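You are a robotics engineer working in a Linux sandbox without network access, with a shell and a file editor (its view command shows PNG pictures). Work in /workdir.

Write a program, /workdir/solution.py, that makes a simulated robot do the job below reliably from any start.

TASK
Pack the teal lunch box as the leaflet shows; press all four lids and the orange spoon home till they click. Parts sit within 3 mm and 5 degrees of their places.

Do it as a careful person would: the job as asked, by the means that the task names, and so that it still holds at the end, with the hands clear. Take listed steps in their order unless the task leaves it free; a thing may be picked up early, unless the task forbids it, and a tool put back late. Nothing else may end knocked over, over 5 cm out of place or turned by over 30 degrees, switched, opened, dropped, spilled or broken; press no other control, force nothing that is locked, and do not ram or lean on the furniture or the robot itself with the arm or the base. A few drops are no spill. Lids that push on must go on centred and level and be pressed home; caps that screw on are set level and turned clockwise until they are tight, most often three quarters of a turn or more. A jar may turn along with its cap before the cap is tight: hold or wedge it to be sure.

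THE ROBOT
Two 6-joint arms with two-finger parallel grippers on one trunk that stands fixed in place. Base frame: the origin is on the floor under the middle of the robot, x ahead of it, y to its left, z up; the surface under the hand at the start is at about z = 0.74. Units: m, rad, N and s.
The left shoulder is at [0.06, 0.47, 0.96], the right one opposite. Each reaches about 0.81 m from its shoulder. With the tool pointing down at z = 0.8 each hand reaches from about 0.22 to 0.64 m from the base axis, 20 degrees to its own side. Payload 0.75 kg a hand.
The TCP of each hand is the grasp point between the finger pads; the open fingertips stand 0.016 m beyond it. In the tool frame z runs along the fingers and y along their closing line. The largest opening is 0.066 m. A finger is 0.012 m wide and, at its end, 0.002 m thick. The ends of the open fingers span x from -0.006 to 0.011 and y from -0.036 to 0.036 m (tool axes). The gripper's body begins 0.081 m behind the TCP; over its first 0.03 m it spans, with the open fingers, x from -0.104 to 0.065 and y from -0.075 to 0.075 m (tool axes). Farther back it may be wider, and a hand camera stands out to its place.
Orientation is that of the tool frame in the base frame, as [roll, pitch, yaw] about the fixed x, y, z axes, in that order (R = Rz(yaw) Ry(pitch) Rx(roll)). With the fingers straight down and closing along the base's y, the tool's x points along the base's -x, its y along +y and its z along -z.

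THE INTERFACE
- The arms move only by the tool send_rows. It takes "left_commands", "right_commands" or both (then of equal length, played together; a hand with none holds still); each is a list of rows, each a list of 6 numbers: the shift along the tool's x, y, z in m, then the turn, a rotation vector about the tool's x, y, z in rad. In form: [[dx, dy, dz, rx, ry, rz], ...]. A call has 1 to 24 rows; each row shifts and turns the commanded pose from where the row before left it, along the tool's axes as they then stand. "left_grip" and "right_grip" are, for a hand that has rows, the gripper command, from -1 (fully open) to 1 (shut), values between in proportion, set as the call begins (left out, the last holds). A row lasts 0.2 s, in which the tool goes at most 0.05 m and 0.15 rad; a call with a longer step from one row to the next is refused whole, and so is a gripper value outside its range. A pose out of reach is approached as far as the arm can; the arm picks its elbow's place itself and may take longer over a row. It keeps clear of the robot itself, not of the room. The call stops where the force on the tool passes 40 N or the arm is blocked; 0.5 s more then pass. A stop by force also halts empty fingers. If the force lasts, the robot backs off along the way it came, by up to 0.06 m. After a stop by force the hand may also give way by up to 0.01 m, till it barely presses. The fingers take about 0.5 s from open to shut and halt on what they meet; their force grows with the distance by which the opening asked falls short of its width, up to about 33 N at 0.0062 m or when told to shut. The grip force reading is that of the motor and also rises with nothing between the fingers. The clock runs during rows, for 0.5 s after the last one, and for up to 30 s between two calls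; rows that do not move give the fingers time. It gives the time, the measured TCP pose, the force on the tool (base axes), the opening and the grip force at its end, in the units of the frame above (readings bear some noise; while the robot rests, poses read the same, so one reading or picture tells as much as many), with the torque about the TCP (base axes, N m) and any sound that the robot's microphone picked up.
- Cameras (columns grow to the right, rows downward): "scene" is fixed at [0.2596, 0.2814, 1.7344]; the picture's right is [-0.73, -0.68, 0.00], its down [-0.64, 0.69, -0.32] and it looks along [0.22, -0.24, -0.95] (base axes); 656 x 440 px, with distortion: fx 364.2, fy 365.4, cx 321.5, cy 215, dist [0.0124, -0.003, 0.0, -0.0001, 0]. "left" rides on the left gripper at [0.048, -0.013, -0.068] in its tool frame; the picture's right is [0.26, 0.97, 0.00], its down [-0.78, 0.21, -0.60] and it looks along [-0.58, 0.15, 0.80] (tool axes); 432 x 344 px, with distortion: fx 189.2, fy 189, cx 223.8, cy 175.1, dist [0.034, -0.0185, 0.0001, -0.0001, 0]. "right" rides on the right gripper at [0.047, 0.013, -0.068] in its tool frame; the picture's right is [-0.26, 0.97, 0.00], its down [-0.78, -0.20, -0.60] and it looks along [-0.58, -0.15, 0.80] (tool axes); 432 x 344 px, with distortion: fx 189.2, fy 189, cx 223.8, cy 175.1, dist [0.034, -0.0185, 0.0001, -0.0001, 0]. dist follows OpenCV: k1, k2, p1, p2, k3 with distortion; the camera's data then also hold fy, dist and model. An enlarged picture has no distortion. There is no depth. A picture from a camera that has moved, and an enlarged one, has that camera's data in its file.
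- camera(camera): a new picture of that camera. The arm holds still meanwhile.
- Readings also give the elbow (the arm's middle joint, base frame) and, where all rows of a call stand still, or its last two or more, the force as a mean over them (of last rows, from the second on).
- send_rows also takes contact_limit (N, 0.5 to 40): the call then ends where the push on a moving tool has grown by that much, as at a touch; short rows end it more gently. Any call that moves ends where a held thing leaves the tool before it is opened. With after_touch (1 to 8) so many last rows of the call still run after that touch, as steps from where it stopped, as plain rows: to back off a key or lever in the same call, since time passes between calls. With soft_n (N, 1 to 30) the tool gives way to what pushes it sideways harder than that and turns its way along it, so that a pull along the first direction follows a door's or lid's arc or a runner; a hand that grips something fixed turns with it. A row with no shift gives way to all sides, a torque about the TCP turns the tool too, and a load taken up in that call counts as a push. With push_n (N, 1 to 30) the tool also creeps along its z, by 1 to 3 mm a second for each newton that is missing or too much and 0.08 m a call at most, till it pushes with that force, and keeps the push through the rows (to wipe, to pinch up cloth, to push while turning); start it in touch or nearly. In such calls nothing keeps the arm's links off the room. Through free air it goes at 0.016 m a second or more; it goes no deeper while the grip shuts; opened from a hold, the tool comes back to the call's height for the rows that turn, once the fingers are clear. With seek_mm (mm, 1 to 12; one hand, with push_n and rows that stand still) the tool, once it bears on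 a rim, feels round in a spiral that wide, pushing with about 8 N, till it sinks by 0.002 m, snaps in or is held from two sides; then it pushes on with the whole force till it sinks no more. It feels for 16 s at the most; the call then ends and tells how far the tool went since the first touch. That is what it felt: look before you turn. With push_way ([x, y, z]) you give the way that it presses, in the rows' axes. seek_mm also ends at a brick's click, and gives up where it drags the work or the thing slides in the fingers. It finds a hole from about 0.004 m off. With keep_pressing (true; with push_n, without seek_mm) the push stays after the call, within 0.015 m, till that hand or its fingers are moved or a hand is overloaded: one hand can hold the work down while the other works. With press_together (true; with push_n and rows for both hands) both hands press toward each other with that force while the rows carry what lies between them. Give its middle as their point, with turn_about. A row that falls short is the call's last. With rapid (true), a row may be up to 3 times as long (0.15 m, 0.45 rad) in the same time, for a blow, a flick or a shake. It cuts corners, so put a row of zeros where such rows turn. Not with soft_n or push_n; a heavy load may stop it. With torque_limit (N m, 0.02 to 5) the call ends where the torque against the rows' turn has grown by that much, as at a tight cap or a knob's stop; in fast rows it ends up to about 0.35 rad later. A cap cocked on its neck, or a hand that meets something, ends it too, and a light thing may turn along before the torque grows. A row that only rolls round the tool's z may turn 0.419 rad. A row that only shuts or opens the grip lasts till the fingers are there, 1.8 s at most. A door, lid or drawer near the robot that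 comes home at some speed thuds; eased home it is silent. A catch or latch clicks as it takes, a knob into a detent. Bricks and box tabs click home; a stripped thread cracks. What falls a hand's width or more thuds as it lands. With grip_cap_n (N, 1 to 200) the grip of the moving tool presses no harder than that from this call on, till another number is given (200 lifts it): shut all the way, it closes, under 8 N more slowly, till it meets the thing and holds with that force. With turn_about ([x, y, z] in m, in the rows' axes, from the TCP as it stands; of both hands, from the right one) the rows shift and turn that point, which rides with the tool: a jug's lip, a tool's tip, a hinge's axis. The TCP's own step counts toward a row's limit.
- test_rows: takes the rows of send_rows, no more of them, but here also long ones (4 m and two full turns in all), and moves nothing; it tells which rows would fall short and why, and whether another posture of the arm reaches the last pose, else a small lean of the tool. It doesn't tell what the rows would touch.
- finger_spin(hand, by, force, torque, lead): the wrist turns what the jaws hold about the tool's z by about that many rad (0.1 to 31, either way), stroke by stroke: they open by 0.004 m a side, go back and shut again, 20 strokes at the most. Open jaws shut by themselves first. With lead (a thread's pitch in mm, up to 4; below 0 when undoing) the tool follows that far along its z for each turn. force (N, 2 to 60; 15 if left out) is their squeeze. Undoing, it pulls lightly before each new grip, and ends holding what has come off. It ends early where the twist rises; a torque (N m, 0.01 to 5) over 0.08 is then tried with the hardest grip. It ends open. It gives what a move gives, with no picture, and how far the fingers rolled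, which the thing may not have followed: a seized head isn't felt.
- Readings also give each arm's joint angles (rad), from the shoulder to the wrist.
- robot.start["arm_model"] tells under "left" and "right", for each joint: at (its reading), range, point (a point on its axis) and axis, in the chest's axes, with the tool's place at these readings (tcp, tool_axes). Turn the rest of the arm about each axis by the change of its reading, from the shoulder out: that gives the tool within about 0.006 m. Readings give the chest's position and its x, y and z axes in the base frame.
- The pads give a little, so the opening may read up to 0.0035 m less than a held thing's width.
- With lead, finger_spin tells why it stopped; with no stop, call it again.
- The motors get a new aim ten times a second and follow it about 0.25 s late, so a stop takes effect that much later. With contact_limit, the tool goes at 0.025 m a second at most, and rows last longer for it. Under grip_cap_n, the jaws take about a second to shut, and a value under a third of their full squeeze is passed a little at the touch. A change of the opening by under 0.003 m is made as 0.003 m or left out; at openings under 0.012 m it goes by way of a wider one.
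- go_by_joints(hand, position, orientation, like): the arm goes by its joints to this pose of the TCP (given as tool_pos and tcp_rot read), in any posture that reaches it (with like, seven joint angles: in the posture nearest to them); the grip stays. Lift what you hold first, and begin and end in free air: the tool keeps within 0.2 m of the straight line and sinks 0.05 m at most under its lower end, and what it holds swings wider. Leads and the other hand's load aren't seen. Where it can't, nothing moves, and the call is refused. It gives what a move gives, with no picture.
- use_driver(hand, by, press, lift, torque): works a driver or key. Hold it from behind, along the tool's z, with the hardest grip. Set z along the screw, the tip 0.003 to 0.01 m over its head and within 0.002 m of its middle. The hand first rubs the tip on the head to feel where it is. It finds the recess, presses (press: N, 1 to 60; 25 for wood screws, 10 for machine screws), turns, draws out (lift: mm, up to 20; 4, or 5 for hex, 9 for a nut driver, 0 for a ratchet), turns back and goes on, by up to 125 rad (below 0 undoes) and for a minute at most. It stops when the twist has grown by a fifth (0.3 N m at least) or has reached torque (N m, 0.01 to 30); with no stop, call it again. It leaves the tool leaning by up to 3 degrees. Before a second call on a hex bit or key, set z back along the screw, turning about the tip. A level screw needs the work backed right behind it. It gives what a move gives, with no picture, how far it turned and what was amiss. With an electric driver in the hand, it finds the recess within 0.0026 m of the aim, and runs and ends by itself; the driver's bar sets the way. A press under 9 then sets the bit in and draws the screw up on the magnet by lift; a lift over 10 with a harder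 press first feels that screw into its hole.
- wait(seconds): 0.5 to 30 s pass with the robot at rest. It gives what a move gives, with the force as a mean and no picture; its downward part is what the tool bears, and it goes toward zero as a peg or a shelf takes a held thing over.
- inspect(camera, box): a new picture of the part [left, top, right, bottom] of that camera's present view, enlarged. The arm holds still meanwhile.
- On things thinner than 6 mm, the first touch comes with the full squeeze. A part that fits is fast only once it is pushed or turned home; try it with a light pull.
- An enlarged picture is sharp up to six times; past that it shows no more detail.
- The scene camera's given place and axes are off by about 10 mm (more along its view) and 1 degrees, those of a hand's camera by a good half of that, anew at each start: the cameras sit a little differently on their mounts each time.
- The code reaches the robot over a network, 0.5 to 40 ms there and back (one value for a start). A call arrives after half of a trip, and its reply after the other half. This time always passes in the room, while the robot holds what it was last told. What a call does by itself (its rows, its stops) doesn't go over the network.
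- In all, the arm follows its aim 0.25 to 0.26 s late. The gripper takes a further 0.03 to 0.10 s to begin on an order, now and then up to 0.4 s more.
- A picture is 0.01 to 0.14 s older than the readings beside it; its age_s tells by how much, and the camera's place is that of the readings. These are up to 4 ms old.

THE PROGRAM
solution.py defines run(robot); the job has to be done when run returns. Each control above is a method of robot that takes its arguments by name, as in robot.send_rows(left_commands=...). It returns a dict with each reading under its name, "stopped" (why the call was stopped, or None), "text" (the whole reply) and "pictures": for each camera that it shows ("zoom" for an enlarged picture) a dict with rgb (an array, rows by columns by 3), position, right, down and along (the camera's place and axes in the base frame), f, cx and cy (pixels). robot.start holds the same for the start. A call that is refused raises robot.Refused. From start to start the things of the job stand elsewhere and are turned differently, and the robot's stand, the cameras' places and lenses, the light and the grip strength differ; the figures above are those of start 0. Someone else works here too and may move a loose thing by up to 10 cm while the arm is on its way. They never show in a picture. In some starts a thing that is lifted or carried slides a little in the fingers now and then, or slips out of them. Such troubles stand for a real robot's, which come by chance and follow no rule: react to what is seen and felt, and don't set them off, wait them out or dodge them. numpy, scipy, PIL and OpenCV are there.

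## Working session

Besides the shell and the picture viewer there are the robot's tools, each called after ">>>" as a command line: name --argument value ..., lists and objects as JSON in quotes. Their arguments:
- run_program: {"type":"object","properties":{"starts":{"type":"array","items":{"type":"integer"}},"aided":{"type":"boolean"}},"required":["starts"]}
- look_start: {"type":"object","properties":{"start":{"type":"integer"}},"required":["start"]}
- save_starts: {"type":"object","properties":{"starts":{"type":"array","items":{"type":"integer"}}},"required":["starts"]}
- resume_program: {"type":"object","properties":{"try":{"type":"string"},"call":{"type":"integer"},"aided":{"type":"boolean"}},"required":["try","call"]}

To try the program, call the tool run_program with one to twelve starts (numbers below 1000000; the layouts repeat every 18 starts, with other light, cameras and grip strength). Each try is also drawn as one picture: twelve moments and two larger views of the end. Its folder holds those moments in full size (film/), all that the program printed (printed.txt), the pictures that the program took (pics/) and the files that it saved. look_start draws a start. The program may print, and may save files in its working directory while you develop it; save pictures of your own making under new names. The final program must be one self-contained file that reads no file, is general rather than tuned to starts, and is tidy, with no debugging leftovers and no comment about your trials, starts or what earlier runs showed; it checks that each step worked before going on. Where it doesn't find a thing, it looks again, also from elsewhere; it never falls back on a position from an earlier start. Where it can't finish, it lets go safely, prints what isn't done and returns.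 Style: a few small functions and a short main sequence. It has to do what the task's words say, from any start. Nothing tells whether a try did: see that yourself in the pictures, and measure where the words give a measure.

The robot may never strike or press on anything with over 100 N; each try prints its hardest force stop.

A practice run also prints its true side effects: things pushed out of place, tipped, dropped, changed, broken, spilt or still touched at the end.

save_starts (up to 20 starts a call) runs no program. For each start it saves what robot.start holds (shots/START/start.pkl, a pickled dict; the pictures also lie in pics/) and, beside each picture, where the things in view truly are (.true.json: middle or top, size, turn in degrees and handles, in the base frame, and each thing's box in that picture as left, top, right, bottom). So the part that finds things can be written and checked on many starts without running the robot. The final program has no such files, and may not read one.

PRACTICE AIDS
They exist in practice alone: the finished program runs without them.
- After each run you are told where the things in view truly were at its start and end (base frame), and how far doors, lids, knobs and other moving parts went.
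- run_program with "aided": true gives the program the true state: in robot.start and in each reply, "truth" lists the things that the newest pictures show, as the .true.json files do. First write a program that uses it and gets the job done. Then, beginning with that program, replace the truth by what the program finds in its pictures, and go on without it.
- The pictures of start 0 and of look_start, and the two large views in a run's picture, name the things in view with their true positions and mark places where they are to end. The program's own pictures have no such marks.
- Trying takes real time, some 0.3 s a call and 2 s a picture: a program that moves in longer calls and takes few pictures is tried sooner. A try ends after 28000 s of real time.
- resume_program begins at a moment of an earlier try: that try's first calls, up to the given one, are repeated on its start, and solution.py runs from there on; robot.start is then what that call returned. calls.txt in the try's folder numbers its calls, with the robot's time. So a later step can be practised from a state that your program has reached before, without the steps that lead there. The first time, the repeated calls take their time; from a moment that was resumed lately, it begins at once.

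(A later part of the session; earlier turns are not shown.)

```bash
cd /workdir; for s in 0 2 6 8 10 12 13 14 16 17; do echo == $s; grep -E "TROUBLE|SLID|Traceback|Error|END" runs/021_start$s/log.txt | sed -E 's/ +/ /g; s/map-true.*//; s/yaw//' | cut -c1-150; done
```

```text
== 0
[61 113 173] END long divider [0.93 0. 0. ] done true [ 0. 10. -2.]  0 tilt [0] 
[107 191 271] END short divider [1.35 0. 0. ] done true [ 6. -33. -2.]  -90 tilt [0, 0] 
[150 256 346] END short divider [0.67 0. 0. ] done true [ 39. -33. -2.]  -90 tilt [0, 0] 
[155 266 357] TROUBLE green guacamole pot: the green guacamole pot is not where it was
[184 320 417] TROUBLE green guacamole pot: the green guacamole pot is not where it was
[213 372 473] TROUBLE green guacamole pot: the green guacamole pot is not where it was
[224 389 495] TROUBLE green guacamole pot: the green guacamole pot is not where it was
[235 405 516] TROUBLE green guacamole pot: the green guacamole pot is not where it was
[246 422 537] TROUBLE green guacamole pot: the green guacamole pot is not where it was
[257 439 560] TROUBLE green guacamole pot: the green guacamole pot is not where it was
[268 456 583] TROUBLE green guacamole pot: the green guacamole pot is not where it was
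[279 472 605] TROUBLE green guacamole pot: the green guacamole pot is not where it was
[290 490 629] TROUBLE green guacamole pot: the green guacamole pot is not where it was
[298 497 643] TROUBLE Giving up: the green guacamole pot could not be packed.
[298 497 643] TROUBLE Not done: green guacamole pot, red salsa pot, yellow queso pot, green pot lid, red pot lid, yellow pot lid, foil burrito, foil b
== 2
[85 152 210] END long divider [4.12 0. 0. ] done true [-1.15 10.94 -2. ]  -0 tilt [0] 
[128 223 292] END short divider [0.89 0. 0. ] done true [ 6.33 -31.51 -2. ]  -90 tilt [0, 0] 
[172 291 378] END short divider [0.72 0. 0. ] done true [ 37.92 -31.82 -2. ]  -91 tilt [0, 0] 
[206 344 442] END green guacamole pot [1.43 0. 0. ] done true [-68.2 45.23 -5. ]  110 tilt [0] 
[251 430 541] END red salsa pot [0.52 0. 0. ] done true [ 1.06 45.26 -5. ]  88 tilt [0] 
[293 500 634] END yellow queso pot [1.22 0. 0. ] done true [69.32 45.21 -5. ]  64 tilt [0] 
[338 587 744] END green pot lid [0.36 1.62 0.44] true [-68.2 45.23 14. ]  90 tilt [0] 
[360 618 784] END green pot lid [0.95 1.61 0.43] true [-68.11 44.23 14. ]  90 tilt [0] 
[380 644 819] END green pot lid [1.62 1.58 0.59] true [-69.02 43.15 14. ]  91 tilt [0] 
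[420 709 896] END green pot lid [0.65 1.59 0.45] true [-69.2 45.14 14. ]  89 tilt [0] 
[439 732 918] END green pot lid [1.22 1.63 0.39] true [-70.11 44.06 14. ]  90 tilt [0] 
[458 754 943] END green pot lid [1.26 1.63 0.39] true [-70.02 43.06 14. ]  91 tilt [0] 
[497 815 1023] END green pot lid [1.54 1.72 0.49] true [-71.02 42.97 14. ]  90 tilt [0] 
[516 837 1044] END green pot lid [1.62 1.75 0.65] true [-70.11 44.06 14. ]  90 tilt [0] 
[535 861 1067] END green pot lid [1.47 1.74 0.7 ] true [-71.1 43.97 14. ]  91 tilt [0] 
[575 925 1146] END green pot lid [1.27 1.62 0.6 ] true [-71.02 42.97 14. ]  91 tilt [0] 
[597 955 1176] END green pot lid [1.23 1.61 0.7 ] true [-71.1 43.97 14. ]  92 tilt [0] 
[616 981 1206] END green pot lid [1.14 1.71 0.55] true [-71.02 42.97 14. ]  92 tilt [0] 
[654 1041 1289] END green pot lid [0.95 1.94 1. ] true [-70.02 43.06 14. ]  31 tilt [0] 
[673 1063 1313] END green pot lid [1.63 2.01 1. ] true [-70.25 44.21 14. ]  33 tilt [0] 
[691 1085 1340] END green pot lid [1.54 2. 1.11] true [-71.25 44.14 14. ]  33 tilt [0] 
[732 1155 1424] END green pot lid [0.61 1.78 0.3 ] true [-70.25 44.21 14. ]  33 tilt [0] 
[751 1178 1450] END green pot lid [1.38 1.73 0.45] true [-70.25 44.21 14. ]  35 tilt [0] 
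[770 1204 1475] END green pot lid [1.47 1.67 0.57] true [-71.25 44.14 14. ]  35 tilt [0] 
[809 1265 1557] END green pot lid [0.33 1.73 0.6 ] true [-70.19 43.21 14. ]  34 tilt [0] 
[829 1291 1583] END green pot lid [1.01 1.63 0.59] true [-70.25 44.21 14. ]  36 tilt [0] 
[847 1312 1605] END green pot lid [1.45 1.58 0.46] true [-71.18 43.14 14. ]  36 tilt [0] 
[889 1386 1691] END green pot lid [1.45 1.67 0.56] true [-71.25 44.14 14. ]  36 tilt [0] 
[909 1412 1717] END green pot lid [1.57 1.56 0.64] true [-71.18 43.14 14. ]  37 tilt [0] 
[928 1435 1742] END green pot lid [1.64 1.55 0.47] true [-71.25 44.14 14. ]  37 tilt [0] 
[967 1498 1824] END green pot lid [1.05 1.77 0.91] true [-70.19 43.21 14. ]  -9 tilt [0] 
[988 1525 1853] END green pot lid [1.77 1.58 0.91] true [-69.42 44.43 14. ]  -8 tilt [0] 
[1014 1566 1894] END green pot lid [1.92 1.66 0.84] true [-70.42 44.38 14. ]  -7 tilt [0] 
[1054 1632 1982] END green pot lid [1.08 1.49 0.46] true [-69.37 43.43 14. ]  6 tilt [0] 
[1074 1659 2010] END green pot lid [1.79 1.51 0.49] true [-70.42 44.38 14. ]  8 tilt [0] 
[1092 1680 2032] END green pot lid [1.87 1.38 0.52] true [-71.42 44.32 14. ]  9 tilt [0] 
[1092 1680 2032] TROUBLE Giving up: the green pot lid could not be packed.
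[1094 1685 2036] TROUBLE Not done: green pot lid, red pot lid, yellow pot lid, foil burrito, foil burrito, blue ice pack, mandarin, lunch box lid, ora
== 6
[86 152 239] END long divider [2.79 0. 0. ] done true [-0.38 10.99 -2. ]  0 tilt [0] 
[134 230 335] END short divider [1.33 0. 0. ] done true [ 6.11 -31.81 -2. ]  -90 tilt [0, 0] 
[179 298 421] END short divider [0.28 0. 0. ] done true [ 39.13 -31.65 -2. ]  -90 tilt [0, 0] 
[213 351 490] END green guacamole pot [1.26 0. 0. ] done true [-68.6 44.63 -5. ]  6 tilt [0] 
[259 434 586] END red salsa pot [0.82 0. 0. ] done true [ 1.46 44.08 -5. ]  120 tilt [0] 
[274 463 615] TROUBLE yellow queso pot: the left arm was stopped: stopped in row 10 (left hand): the held thing left the tool; the commanded pose is n
[325 546 725] END yellow queso pot [1.16 0. 0. ] done true [69.46 45.45 -5. ]  87 tilt [0] 
[386 670 896] END green pot lid [0.58 1.53 0.85] true [-68.6 44.63 14. ]  90 tilt [0] 
[402 694 921] END green pot lid [0. 0. 0.] done true [-69.6 44.6 13. ]  91 tilt [0] 
[443 762 1003] END red pot lid [0.57 1.79 0.27] true [ 0.46 44.04 14. ]  115 tilt [0] 
[459 787 1029] END red pot lid [0. 0. 0.] done true [-0.54 44.01 13. ]  115 tilt [0] 
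[506 870 1127] END yellow pot lid [0.41 1.8 0.59] true [68.46 45.42 14. ]  133 tilt [0] 
[519 889 1145] END yellow pot lid [0. 0. 0.] done true [68.46 45.42 13. ]  133 tilt [0] 
[569 990 1262] END foil burrito [0.7 0. 0. ] done true [-54.12 -54.92 -7. ]  0 tilt [2, 2] 
[627 1094 1402] END foil burrito [2.07 0. 0. ] done true [-52.58 -12.84 -7. ]  1 tilt [2, 2] 
[699 1233 1560] END blue ice pack [0.65 0. 0. ] done true [ 20.75 -32.96 -3. ]  91 tilt [0] 
[777 1370 1725] END mandarin [0.33 0. 0. ] done true [ 73.79 -32.18 -7. ]  76 tilt [0] 
[849 1490 1884] END lunch box lid [0. 0. 0.] done true [ 0. -0. 37.]  -0 tilt [0] 
[857 1507 1900] TROUBLE orange spoon: the orange spoon is not where it was
[910 1586 2008] END orange spoon [0. 0. 0.] done true [ 20.59 -48.99 38. ]  1 tilt [0] 
[912 1590 2013] TROUBLE The lunch box is packed and closed.
== 8
[80 143 230] END long divider [2.96 0. 0. ] done true [ 0.35 9.99 -2. ]  -0 tilt [0] 
[120 221 324] TROUBLE short divider: the short divider did not go down on to its seat
[151 263 383] END short divider [ 1.95 -0. 0. ] done true [ 6.44 -32.12 -2. ]  -90 tilt [0, 0] 
[198 337 482] END short divider [0.97 0. 0. ] done true [ 38.45 -31.68 -2. ]  -90 tilt [0, 0] 
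[246 424 586] END green guacamole pot [1.63 0. 0. ] done true [-69.22 45.21 -5. ]  58 tilt [0] 
[281 486 669] END red salsa pot [1.25 0. 0. ] done true [ 0.8 45.99 -5. ]  77 tilt [0] 
[319 552 762] END yellow queso pot [0.39 0. 0. ] done true [69.81 45.79 -5. ]  85 tilt [0] 
[359 624 866] END green pot lid [0.51 2.19 0.81] true [-69.22 45.21 14. ]  89 tilt [0] 
[374 645 895] END green pot lid [0. 0. 0.] done true [-69.22 45.21 13. ]  89 tilt [0] 
[418 723 992] END red pot lid [0.02 2.17 0.06] true [ 0.8 45.99 14. ]  105 tilt [0] 
[435 750 1018] END red pot lid [0. 0. 0.] done true [-0.21 45.01 13. ]  105 tilt [0] 
[492 874 1177] END yellow pot lid [1.26 2. 1.17] true [69.81 45.79 14. ]  -0 tilt [0] 
[512 901 1207] END yellow pot lid [0. 0. 0.] done true [68.79 44.81 14. ]  1 tilt [0] 
[574 1020 1361] END foil burrito [2.79 1.18 0.8 ] true [-54.99 -56.11 -7. ]  -2 tilt [2, 2] 
[574 1020 1361] TROUBLE foil burrito: the foil burrito does not sit right
[616 1122 1481] SLID [ 3.66 -0.17 -1.03 -0.01 -1.82 0.32]
[616 1122 1483] TROUBLE foil burrito: the foil burrito has slid in the fingers
[673 1240 1651] END foil burrito [0.98 0. 0. ] done true [-52.22 -12.09 -7. ]  -179 tilt [2, 2] 
[723 1337 1752] END blue ice pack [ 1.19 -0. 0. ] done true [ 22.44 -32.4 -3. ]  90 tilt [0] 
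[807 1506 1973] TROUBLE mandarin: the mandarin did not go down on to its seat
[859 1595 2109] TROUBLE mandarin: the mandarin did not go down on to its seat
[917 1699 2247] TROUBLE mandarin: the mandarin did not go down on to its seat
[918 1702 2250] Traceback (most recent call last):
Traceback (most recent call last):
TimeoutError
== 10
[85 152 214] END long divider [0.31 0. 0. ] done true [ 0.19 11. -2. ]  -0 tilt [0] 
[153 269 337] END short divider [0.42 0. 0. ] done true [ 6.43 -32.61 -2. ]  91 tilt [0, 0] 
[195 329 410] END short divider [0.43 0. 0. ] done true [ 37.44 -32.75 -2. ]  90 tilt [0, 0] 
[234 398 485] END green guacamole pot [ 1.23 -0. 0. ] done true [-71.63 45.5 -5. ]  142 tilt [0] 
[272 459 561] END red salsa pot [0.84 0. 0. ] done true [-1.42 45.1 -5. ]  160 tilt [0] 
[312 527 639] END yellow queso pot [0.93 0. 0. ] done true [68.79 44.7 -5. ]  124 tilt [0] 
[354 598 736] END green pot lid [1.25 1.8 0.37] true [-70.65 45.31 14. ]  -160 tilt [0] 
[369 619 759] END green pot lid [0. 0. 0.] done true [-70.84 44.33 13. ]  -160 tilt [0] 
[409 682 855] END red pot lid [1.78 1.81 1.32] true [-0.25 45.89 14. ]  -160 tilt [0] 
[423 700 875] END red pot lid [0. 0. 0.] done true [-0.44 44.91 13. ]  -160 tilt [0] 
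[463 768 954] END yellow pot lid [0.65 1.89 0.2 ] true [69.58 43.52 14. ]  164 tilt [0] 
[477 787 973] END yellow pot lid [0. 0. 0.] done true [69.58 43.52 13. ]  163 tilt [0] 
[539 898 1107] END foil burrito [1.61 0. 0. ] done true [-55.4 -54.43 -7. ]  -1 tilt [2, 2] 
[585 986 1211] END foil burrito [2.44 0.71 0.3 ] true [-50.74 -9.49 -7. ]  179 tilt [2, 2] 
[585 986 1211] TROUBLE foil burrito: the foil burrito does not sit right
[626 1055 1291] END blue ice pack [ 1.48 -0. 0. ] done true [ 22.52 -30.86 -3. ]  90 tilt [0] 
[679 1139 1396] END mandarin [1.22 0. 0. ] done true [ 76.08 -33.12 -7. ]  -168 tilt [0] 
[684 1144 1405] TROUBLE The foil burrito lies a little beside its place.
[734 1220 1504] END lunch box lid [0. 0. 0.] done true [ 0. 0. 37.]  -0 tilt [0] 
[779 1292 1589] END orange spoon [0. 0. 0.] done true [ 19.88 -49.71 38. ]  -0 tilt [0] 
[781 1297 1594] TROUBLE Not done: foil burrito
== 12
[78 137 197] END long divider [2.54 0. 0. ] done true [-0.81 11.02 -2. ]  -0 tilt [0] 
[122 205 285] END short divider [1.03 0. 0. ] done true [ 6.44 -32.12 -2. ]  -90 tilt [0, 0] 
[182 316 419] END short divider [ 0.56 -0. 0. ] done true [ 38.45 -31.68 -2. ]  -91 tilt [0, 0] 
[222 383 492] END green guacamole pot [ 1.42 -0. 0. ] done true [-70.2 46.23 -5. ]  133 tilt [0] 
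[272 475 600] END red salsa pot [1.25 0. 0. ] done true [ 0.79 44.99 -5. ]  66 tilt [0] 
[312 545 682] END yellow queso pot [1.11 0. 0. ] done true [68.79 44.81 -5. ]  110 tilt [0] 
[351 604 758] END green pot lid [0.78 1.56 0.21] true [-69.2 46.21 14. ]  135 tilt [0] 
[365 625 779] END green pot lid [0. 0. 0.] done true [-69.2 46.21 13. ]  136 tilt [0] 
[407 694 880] END red pot lid [0.24 1.89 0.66] true [ 0.79 44.99 14. ]  110 tilt [0] 
[430 726 909] END red pot lid [0.95 1.73 0.9 ] true [-1.23 44.03 14. ]  111 tilt [0] 
[451 756 937] END red pot lid [0.82 1.73 0.81] true [-1.23 44.03 14. ]  111 tilt [0] 
[486 807 1009] END red pot lid [0.55 2.32 0.97] true [-0.21 45.01 14. ]  111 tilt [0] 
[507 837 1039] END red pot lid [0.85 1.81 0.24] true [-1.23 44.03 14. ]  112 tilt [0] 
[525 858 1062] END red pot lid [0.79 2. 0.08] true [-1.23 44.03 14. ]  112 tilt [0] 
[565 923 1137] END red pot lid [0.33 2.24 0.85] true [-0.21 45.01 14. ]  111 tilt [0] 
[584 946 1163] END red pot lid [0.88 1.97 0.11] true [-1.23 44.03 14. ]  112 tilt [0] 
[604 972 1190] END red pot lid [0.63 1.77 0.56] true [-1.23 44.03 14. ]  112 tilt [0] 
[646 1045 1290] END red pot lid [1.26 2.1 0.98] true [-0.21 45.01 14. ]  113 tilt [0] 
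[666 1074 1319] END red pot lid [0.6 1.66 1.12] true [-1.21 45.03 14. ]  114 tilt [0] 
[687 1101 1348] END red pot lid [0.76 1.74 1.07] true [-2.23 44.05 14. ]  114 tilt [0] 
[732 1179 1446] END red pot lid [0.74 2.14 0.91] true [-1.2 46.03 14. ]  114 tilt [0] 
[753 1207 1475] END red pot lid [0.81 1.75 0.76] true [-0.46 44.04 14. ]  113 tilt [0] 
[772 1230 1502] END red pot lid [0.84 1.68 0.92] true [-1.46 44.08 14. ]  113 tilt [0] 
[813 1298 1588] END red pot lid [1.54 2.31 0.93] true [ 0.61 46.01 14. ]  113 tilt [0] 
[833 1326 1616] END red pot lid [0.88 2.03 0.75] true [-1.43 45.08 14. ]  114 tilt [0] 
[855 1358 1644] END red pot lid [1.14 1.95 0.68] true [-0.46 44.04 14. ]  115 tilt [0] 
[892 1414 1713] END red pot lid [3.79 2.18 0.42] true [ 1.61 45.97 14. ]  114 tilt [0] 
[913 1446 1743] END red pot lid [3.87 1.82 0.98] true [ 0.54 44.01 14. ]  115 tilt [0] 
[933 1470 1767] END red pot lid [2.9 1.86 1.17] true [-0.46 44.04 14. ]  115 tilt [0] 
[982 1561 1885] END red pot lid [4.85 2.04 1.25] true [ 0.61 46.01 14. ]  115 tilt [0] 
[982 1561 1885] TROUBLE red pot lid: the red pot lid does not sit right
[1027 1639 1994] END red pot lid [3.75 2.17 0.63] true [-0.39 46.04 14. ]  114 tilt [0] 
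[1050 1674 2027] END red pot lid [3.9 1.75 0.96] true [-0.43 45.04 14. ]  115 tilt [0] 
[1068 1700 2053] END red pot lid [3.9 1.75 0.96] true [-1.46 44.08 14. ]  115 tilt [0] 
[1068 1700 2053] Traceback (most recent call last):
 if s.time > s.limit: raise TimeoutError
TimeoutError
== 13
[95 175 264] END long divider [2.67 0. 0. ] done true [-0.3 10.05 -2. ]  0 tilt [1] 
[146 262 365] END short divider [0.86 0. 0. ] done true [ 5.75 -32.48 -2. ]  -91 tilt [0, 0] 
[193 341 466] END short divider [0.87 0. 0. ] done true [ 37.38 -32. -2. ]  -90 tilt [0, 0] 
[250 446 591] END green guacamole pot [1.94 0. 0. ] done true [-68.81 45.81 -5. ]  124 tilt [0] 
[284 501 663] END red salsa pot [0.97 0. 0. ] done true [ 0.2 46.01 -5. ]  80 tilt [0] 
[324 569 748] END yellow queso pot [1.01 0. 0. ] done true [69.2 46.21 -5. ]  81 tilt [0] 
[362 629 829] END green pot lid [0.64 1.95 0.5 ] true [-69.83 46.79 14. ]  87 tilt [0] 
[382 655 865] END green pot lid [1.24 1.73 0.3 ] true [-70.81 45.77 14. ]  86 tilt [0] 
[401 677 898] END green pot lid [2.02 1.61 0.23] true [-70.79 44.77 14. ]  86 tilt [0] 
[440 742 982] END green pot lid [0.44 1.45 0.83] true [-69.81 45.79 14. ]  131 tilt [0] 
[466 785 1024] END green pot lid [1.66 1.42 0.81] true [-70.79 44.77 14. ]  131 tilt [0] 
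[487 812 1056] END green pot lid [2.29 1.3 0.68] true [-71.77 43.75 14. ]  131 tilt [0] 
[530 893 1163] END green pot lid [1.49 1.6 0.41] true [-70.79 44.77 14. ]  116 tilt [0] 
[550 920 1191] END green pot lid [2.23 1.32 0.47] true [-71.79 44.75 14. ]  117 tilt [0] 
[569 944 1218] END green pot lid [2.46 1.25 0.74] true [-71.77 43.75 14. ]  117 tilt [0] 
[614 1030 1337] END green pot lid [0.55 1.76 0.64] true [-70.81 45.77 14. ]  56 tilt [0] 
[637 1064 1371] END green pot lid [1.94 1.54 0.49] true [-71.77 43.75 14. ]  56 tilt [0] 
[657 1091 1399] END green pot lid [2. 1.5 0.62] true [-70. 44. 14.]  55 tilt [0] 
[700 1160 1489] END green pot lid [1.03 1.65 0.65] true [-70.81 45.77 14. ]  55 tilt [0] 
[722 1190 1522] END green pot lid [1.33 1.59 0.79] true [-71.77 43.75 14. ]  55 tilt [0] 
[744 1220 1552] END green pot lid [1.49 1.57 0.77] true [-71. 46. 14.]  54 tilt [0] 
[754 1240 1570] TROUBLE green pot lid: the fingers did not get down to the green pot lid
[803 1326 1685] END green pot lid [1.44 1.4 0.3 ] true [-70. 45. 14.]  23 tilt [0] 
[825 1359 1715] END green pot lid [1.38 1.17 0.32] true [-70. 45. 14.]  23 tilt [0] 
[846 1387 1743] END green pot lid [1.43 1.04 0.35] true [-70. 44. 14.]  23 tilt [0] 
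[900 1496 1888] END green pot lid [1.21 1.63 0.6 ] true [-71. 45. 14.]  -38 tilt [0] 
[921 1525 1919] END green pot lid [1.52 1.52 0.69] true [-71. 44. 14.]  -38 tilt [0] 
[941 1551 1948] END green pot lid [1.57 1.59 0.74] true [-70. 44. 14.]  -38 tilt [0] 
[980 1611 2036] END green pot lid [1.47 1.78 0.48] true [-71. 45. 14.]  -37 tilt [0] 
[1000 1638 2063] END green pot lid [1.3 1.62 0.65] true [-71. 45. 14.]  -37 tilt [0] 
[1022 1669 2094] END green pot lid [1.36 1.62 0.64] true [-71. 44. 14.]  -37 tilt [0] 
[1033 1700 2119] Traceback (most recent call last):
 if s.time > s.limit: raise TimeoutError
TimeoutError
== 14
[76 127 183] END long divider [0.35 0. 0. ] done true [ 0.38 10.99 -2. ]  0 tilt [0] 
[119 196 255] END short divider [0.48 0. 0. ] done true [ 5.88 -32.22 -2. ]  91 tilt [0, 0] 
[162 262 334] END short divider [0.35 0. 0. ] done true [ 37.89 -32.34 -2. ]  91 tilt [0, 0] 
[219 366 446] END green guacamole pot [0.86 0. 0. ] done true [-70.8 46.98 -5. ]  139 tilt [0] 
[262 445 538] END red salsa pot [0.67 0. 0. ] done true [-1.34 46.51 -5. ]  121 tilt [0] 
[306 529 639] END yellow queso pot [1.28 0. 0. ] done true [69.98 44.81 -5. ]  96 tilt [0] 
[359 630 773] END green pot lid [0.48 1.7 0.7 ] true [-69.93 45.86 14. ]  -164 tilt [0] 
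[375 658 807] END green pot lid [0. 0. 0.] done true [-69.93 45.86 13. ]  -164 tilt [0] 
[417 727 889] END red pot lid [0. 0. 0.] done true [-0.47 45.4 13. ]  166 tilt [0] 
[464 816 993] END yellow pot lid [0.96 1.75 1.19] true [68. 45.05 14. ]  164 tilt [0] 
[478 835 1010] END yellow pot lid [0. 0. 0.] done true [68.99 44.93 13. ]  164 tilt [0] 
[574 1023 1224] END foil burrito [3.21 1.42 0.75] true [-55.58 -50.6 -7. ]  180 tilt [2, 2] 
[574 1023 1224] TROUBLE foil burrito: the foil burrito does not sit right
[647 1179 1401] END foil burrito [0.84 0. 0. ] done true [-55.43 -8.31 -7. ]  180 tilt [2, 2] 
[730 1329 1571] END blue ice pack [0.72 0. 0. ] done true [ 21.28 -31.83 -3. ]  89 tilt [0] 
[779 1417 1662] END mandarin [ 1.49 -0. 0. ] done true [ 76.48 -33.57 -7. ]  -179 tilt [0] 
[838 1516 1783] END lunch box lid [0. 0. 0.] done true [ 0. 0. 37.]  -1 tilt [0] 
[883 1598 1874] END orange spoon [0. 0. 0.] done true [ 20.08 -49.82 38. ]  -1 tilt [0] 
[885 1604 1881] TROUBLE Not done: foil burrito
== 16
[95 185 280] END long divider [2.83 0. 0. ] done true [ 0.12 10.2 -2. ]  0 tilt [0] 
[118 238 329] TROUBLE short divider: no grip reaches both the thing and its place
[120 244 335] TROUBLE short divider: no grip reaches both the thing and its place
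[122 249 340] TROUBLE short divider: no grip reaches both the thing and its place
[124 254 345] TROUBLE short divider: no grip reaches both the thing and its place
[126 259 350] TROUBLE short divider: no grip reaches both the thing and its place
[128 263 356] TROUBLE short divider: no grip reaches both the thing and its place
[130 268 362] TROUBLE short divider: no grip reaches both the thing and its place
[132 273 367] TROUBLE short divider: no grip reaches both the thing and its place
[134 278 372] TROUBLE short divider: no grip reaches both the thing and its place
[136 282 378] TROUBLE short divider: no grip reaches both the thing and its place
[138 287 382] TROUBLE Giving up: the short divider could not be packed.
[140 291 386] TROUBLE Not done: short divider, short divider, green guacamole pot, red salsa pot, yellow queso pot, green pot lid, red pot lid, yellow
== 17
[85 157 228] END long divider [1.4 0. 0. ] done true [ 0.19 11. -2. ]  -0 tilt [0] 
[132 239 317] END short divider [ 1.93 -0. 0. ] done true [ 5.44 -32.1 -2. ]  -90 tilt [0, 0] 
[161 286 377] SLID [ -8.99 -0.45 0.5 -0.85 -18.46 -0.05]
[161 286 378] TROUBLE short divider: the short divider has slid in the fingers
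[194 334 448] END short divider [0.69 0. 0. ] done true [ 37.44 -32.66 -2. ]  -90 tilt [0, 0] 
[251 437 566] END green guacamole pot [1.27 0. 0. ] done true [-68. 46. -5.]  -85 tilt [0] 
[298 519 663] END red salsa pot [1.58 0. 0. ] done true [ 1. 44. -5.]  -76 tilt [0] 
[337 592 750] END yellow queso pot [1.12 0. 0. ] done true [70. 44. -5.]  -54 tilt [0] 
[380 678 868] END green pot lid [0.74 1.55 0.21] true [-68. 46. 14.]  -52 tilt [0] 
[396 703 892] END green pot lid [0. 0. 0.] done true [-69. 46. 13.]  -52 tilt [0] 
[433 768 975] END red pot lid [0.62 1.71 1.37] true [ 1. 44. 14.]  -9 tilt [0] 
[448 788 999] END red pot lid [0. 0. 0.] done true [ 1. 45. 13.]  -9 tilt [0] 
[495 881 1105] END yellow pot lid [0.34 1.89 1.39] true [70. 43. 14.]  -2 tilt [0] 
[511 904 1126] END yellow pot lid [0. 0. 0.] done true [69. 44. 13.]  -2 tilt [0] 
[570 1007 1262] END foil burrito [2.3 0. 0. ] done true [-54. -56. -7.]  0 tilt [2, 2] 
[570 1007 1263] TROUBLE foil burrito: no grip reaches both the thing and its place
[572 1011 1266] TROUBLE foil burrito: no grip reaches both the thing and its place
[574 1014 1269] TROUBLE foil burrito: no grip reaches both the thing and its place
[576 1018 1272] TROUBLE foil burrito: no grip reaches both the thing and its place
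[578 1021 1275] TROUBLE foil burrito: no grip reaches both the thing and its place
[580 1024 1278] TROUBLE foil burrito: no grip reaches both the thing and its place
[582 1028 1282] TROUBLE foil burrito: no grip reaches both the thing and its place
[584 1031 1285] TROUBLE foil burrito: no grip reaches both the thing and its place
[586 1034 1288] TROUBLE foil burrito: no grip reaches both the thing and its place
[588 1038 1291] TROUBLE foil burrito: no grip reaches both the thing and its place
[590 1042 1294] TROUBLE Giving up: the foil burrito could not be packed.
[592 1046 1299] TROUBLE Not done: foil burrito, blue ice pack, mandarin, lunch box lid, orange spoon
```

```bash
cd /workdir; for s in 2 6 8 10 12 13 14 17; do echo == $s; grep -E "  press|tamp|click|snap" runs/021_start$s/log.txt | sed -E 's/ +/ /g' | grep -A2 -E "tamp" | grep -vE "^--|tamp" | head -7 | cut -c1-230; done
```

```text
== 2
[356 614 777] press [-0.75 0.66 0.08 -0.23 0.32 0.33] 0.0:2 -0.1:7 -0.2:10 -0.4:15 -0.4:20 -0.7:22 -0.8:27 -0.9:33 -1.0:37 0.0:-1
[376 640 814] press [-1.04 0.92 -0.32 -0.37 0.43 0.43] -0.1:3 -0.2:7 -0.3:10 -0.4:16 -0.8:19 -0.8:21 -0.9:26 -1.0:31 -1.0:35 -0.3:2
[414 703 889] press [-1. 1.01 0.57 0.2 0.31 0.3 ] 0.2:1 0.1:6 0.6:-0
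[435 728 914] press [-1.59 2.08 0.28 -0.38 1.13 0.92] -0.1:1 -0.3:7 -0.4:10 -0.1:13 -0.2:17 -0.3:23 -0.4:26 -0.4:32 -0.6:34 0.3:-1
[454 751 938] press [-1.19 2.33 0.28 -0.32 0.71 0.85] 0.0:4 -0.1:6 -0.1:9 -0.3:15 -0.3:17 -0.4:21 -0.6:27 -0.6:28 -0.7:33 0.2:-1
[491 809 1017] press [-0.49 1.48 0.56 0.23 0.22 0.24] -0.1:3 -0.2:4 0.4:-1
[512 834 1041] press [-0.97 1.87 -0.07 -0.53 0.73 0.74] -0.3:2 -0.3:6 -0.3:10 -0.5:11 -0.6:15 -0.7:18 -0.8:21 -1.0:28 -1.0:32 0.0:-1
== 6
[397 690 915] !! {'heard': 'snap'} ['heard: snap']
[398 691 917] press [ 0.77 1.68 -1.17 -0.38 -0.26 0.86] -0.8:4 -1.0:8 -1.6:9 -1.9:12* -1.3:-1
[454 782 1022] !! {'heard': 'snap'} ['heard: snap']
[455 784 1023] press [ 0.16 0.25 -1.02 -0.38 -0.38 0.1 ] -0.3:5 -0.4:8 -1.2:11* -0.9:4
[514 884 1139] !! {'heard': 'snap'} ['heard: snap']
[515 885 1140] press [-0.33 1.52 -1.24 -0.52 0.13 0.3 ] -0.3:4 -0.8:8 -1.6:12* -1.3:0
== 8
[369 641 888] !! {'heard': 'snap'} ['heard: snap']
[370 642 890] press [ 0.23 0.44 -1.08 0.11 -0.25 -0.19] -0.0:3 -0.2:6 -0.8:11 -1.6:12* -1.2:0
[430 746 1012] !! {'heard': 'snap'} ['heard: snap']
[431 747 1014] press [-0.39 1.38 -0.96 0.11 0.22 0.16] -0.3:3 -0.7:8 -1.1:11 -1.3:13* -0.9:2
[498 888 1187] !! {'heard': 'snap'} ['heard: snap']
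[508 898 1201] press [-0.67 2.57 0.39 -1.98 2.39 2.58] -0.2:5 -0.1:8 -0.2:11 -0.3:15 -0.7:21 -1.0:25 -1.2:28 -1.3:34 0.2:0 0.4:-0
== 10
[364 614 752] !! {'heard': 'snap'} ['heard: snap']
[365 615 754] press [-1.39 1.78 -0.97 1.41 -1.47 -1.24] -0.8:4 -0.9:7 -1.8:10 -1.4:15* -1.1:1
[418 695 867] !! {'heard': 'snap'} ['heard: snap']
[419 696 869] press [-0.31 1.22 -1.23 0.41 -0.2 -0.11] -0.5:6 -0.8:8 -1.1:10 -1.9:15* -1.4:0
[472 782 966] !! {'heard': 'snap'} ['heard: snap']
[473 783 968] press [ 0.31 0.22 -1.25 0.79 -2.12 -0.89] -0.4:3 -0.9:9 -1.6:12* -1.2:2
== 12
[360 620 772] !! {'heard': 'snap'} ['heard: snap']
[361 621 774] press [-0.12 0.53 -1.55 -1.06 0.38 0.91] -0.3:4 -1.1:8 -1.6:10* -1.3:2
[426 723 905] press [-1.07 1.7 -0.43 -0.73 1.1 1.34] -0.1:5 -0.1:7 -0.4:12 -0.5:15 -0.5:20 -0.8:23 -0.9:27 -1.1:31 -1.2:37 -0.4:2
[447 753 932] press [-0.04 1.27 -0.03 -0.34 0.66 0.86] -0.1:5 -0.2:6 -0.4:10 -0.3:15 -0.4:19 -0.5:24 -0.5:26 -0.7:30 -1.1:35 0.3:-0
[480 801 1000] press [-0.11 0.16 -0.09 -0.24 -0.02 0.46] -0.0:6 -0.1:6 0.1:2
[503 833 1035] press [-0.64 1.93 -0.19 -1.4 1.16 1.59] -0.1:4 -0.4:7 -0.5:11 -0.2:16 -0.4:17 -0.6:22 -0.7:26 -0.9:33 -1.0:36 -0.0:3
[521 854 1057] press [ 0.3 0.15 -0.06 -1.07 0.42 1.22] -0.1:3 -0.3:6 -0.4:11 -0.3:14 -0.1:18 -0.2:21 -0.5:25 -0.5:31 -0.6:35 0.1:3
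== 13
[378 651 859] press [-1.21 1.6 -0.57 0.73 -0.43 -0.41] -0.5:0 -0.8:8 -0.9:11 -1.0:14 -1.1:17 -1.3:22 -1.4:25 -1.6:30 -1.8:37 -0.5:3
[397 674 892] press [-1.11 1.96 -0.72 0.47 -0.16 -0.03] -0.5:0 -0.9:2 -1.2:7 -1.4:14 -1.5:18 -1.7:21 -1.8:26 -2.0:30 -2.2:35 -0.9:2
[434 735 975] press [-0.1 0.16 0.26 0.45 -0.27 -0.2 ] 0.1:3 -0.0:7 0.3:-1
[462 781 1018] press [-1.77 2.42 0.15 0.8 -0.21 -0.13] -0.2:4 -0.3:3 -0.4:8 -0.6:11 -0.7:17 -0.9:20 -0.9:24 -1.1:31 -1.2:34 0.1:1
[483 808 1051] press [-0.68 1.62 -0.26 0.48 -0.17 0.13] -0.0:-1 -0.2:3 -0.4:8 -0.5:10 -0.7:15 -0.9:19 -1.0:25 -1.1:27 -1.4:33 -0.2:3
[524 887 1157] press [-0.75 1.48 1.09 0.63 0.23 0.19] 0.1:1 0.0:4 1.0:-1
[546 917 1186] press [-1.92 1.51 -0.11 -1.34 1.45 2.34] -0.0:0 -0.3:4 -0.6:11 -0.7:12 -0.8:17 -1.0:22 -1.2:26 -1.4:30 -1.5:33 -0.0:1
== 14
[370 654 799] !! {'heard': 'snap'} ['heard: snap']
[371 655 801] press [ 0.1 0.22 -1.26 0.47 -0.8 -0.32] -0.3:5 -0.6:6 -1.8:10* -1.3:-0
[473 831 1005] !! {'heard': 'snap'} ['heard: snap']
[474 832 1006] press [ 3.09 -1.13 -1.24 -0. -1.89 -0.71] -0.5:3 -1.0:8 -1.9:11* -1.1:1
== 17
[391 698 885] !! {'heard': 'snap'} ['heard: snap']
[392 699 887] press [ 0.19 1.68 -1.12 0.54 -0.71 -0.44] -0.3:3 -0.5:6 -0.6:8 -1.3:10 -1.7:12* -1.2:0
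[443 783 991] !! {'heard': 'snap'} ['heard: snap']
[444 784 993] press [-0.84 0.6 -1.55 0.27 -0.36 -0.11] -0.3:2 -0.7:6 -1.1:10 -1.4:12 -1.9:13* -1.5:1
[506 899 1119] !! {'heard': 'snap'} ['heard: snap']
[507 900 1121] press [-1.29 1.5 -3.1 0.17 -0.02 -0.1 ] -0.1:1 -2.0:6 -2.1:8 -2.3:10 -3.4:14* -3.0:0
```

```bash
cd /workdir; for s in 2 12 13 8; do echo == $s; grep -E "heard" runs/021_start$s/log.txt | cut -c1-100; done; ./lg 021_start2 316 362 | cut -c1-260; sed -n '/^\[49[0-9] /p;/^\[50[0-9] /p' runs/021_start8/log.txt | cut -c1-200
```

```text
== 2
[333 582 738]    !! {'heard': 'snap'} ['heard: snap']
== 12
[360 620 772]    !! {'heard': 'snap'} ['heard: snap']
[402 689 874]    !! {'heard': 'snap'} ['heard: snap']
== 13
[357 623 822]    !! {'heard': 'snap'} ['heard: snap']
== 8
[369 641 888]    !! {'heard': 'snap'} ['heard: snap']
[430 746 1012]    !! {'heard': 'snap'} ['heard: snap']
[498 888 1187]    !! {'heard': 'snap'} ['heard: snap']
324 look l [0 0.2 0.1 0 0 0] r [-0.1 -0.1 0.2 0 0.1 0] tealunbox:.83/192 grepotlid:.72/99
324  in box [-68.4 45.1 60.8 0.2 -2.3 74.4] tilt [2] map-true [-0.3 -0.3 0.4]
327 lower True [-0.2 -0.5 2.5 -0.3 0.1 -0.1]
329 look l [0 0.1 0.2 0 -0.1 0.1] r [0 0 0.2 0 0.1 0] tealunbox:.78/211 grepotlid:.73/92
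329  in box [-68.5 45.3 37.8 0.1 -0.6 74.5] tilt [0] map-true [-0.3 0.1 0.4]
332 press [-0.2 0.4 0.1 0 0 0] -0.1:5 -0.2:8 0:1
333 !! {'heard': 'snap'} ['heard: snap']
338 look l [0.1 -0.4 0 0 0 0] r [0 0.1 0.1 0 0 0] tealunbox:.81/214 grepotlid:.88/84
338 END green pot lid [0.4 1.6 0.4] true [-68.2 45.2 14] yaw 90 tilt [0] map-true [-0.5 0.1 0.5]
338 tamp green pot lid
339 grip l 0 -> 0 23.1
346 lower True [0.3 -0.1 0.7 -0.2 -0.1 0.1]
356 press [-0.8 0.7 0.1 -0.2 0.3 0.3] 0:2 -0.1:7 -0.2:10 -0.4:15 -0.4:20 -0.7:22 -0.8:27 -0.9:33 -1:37 0:-1
360 look l [0.1 0.2 0 0 0 0] r [-0.1 -0.1 -0.1 0 0 0] tealunbox:.85/214 grepotlid:.84/84
360 END green pot lid [0.9 1.6 0.4] true [-68.1 44.2 14] yaw 90 tilt [0] map-true [-0.8 0.4 0.5]
360 tamp green pot lid
361 grip l 0 -> 0 25.7
[490 874 1174]   grip l 65.9 -> 65.7 0.0
[492 874 1177]   look l [ 0.34  0.83 -1.24  0.07 -0.22 -0.04] r [-0.14 -0.16 -0.13  0.02  0.01 -0.01] tealunbox:0.73/200 lunboxlid:0.55/25 londiv:0.80/101 shodiv:0.86/33 shodiv:0.72/64 redpotlid:0.77/
[492 874 1177] END yellow pot lid [1.26 2.   1.17]  true [69.81 45.79 14.  ] yaw -0 tilt [0] map-true [ 0.69 -0.12  0.9 ]
[492 874 1177] tamp yellow pot lid
[493 877 1179]   grip l 0.0 -> 0.0 22.5
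[497 887 1186]   swoop 4 [-0.61  0.49 -0.91 -0.76 -0.28  0.13] dq [ 2.47 -6.62  2.29]
[498 888 1187]    !! {'heard': 'snap'} ['heard: snap']
[498 888 1187]   lower True [-0.43 -0.1   1.71 -0.36  0.03  0.11]
[507 896 1200]    !! {'stopped': 'stopped in row 2 (left hand): the force on the tool passed its limit at 42 N (the readings are from after the stop); the commanded pose is now the measured one', 'sto
[508 898 1201]   press [-0.67  2.57  0.39 -1.98  2.39  2.58] -0.2:5 -0.1:8 -0.2:11 -0.3:15 -0.7:21 -1.0:25 -1.2:28 -1.3:34 0.2:0 0.4:-0
```

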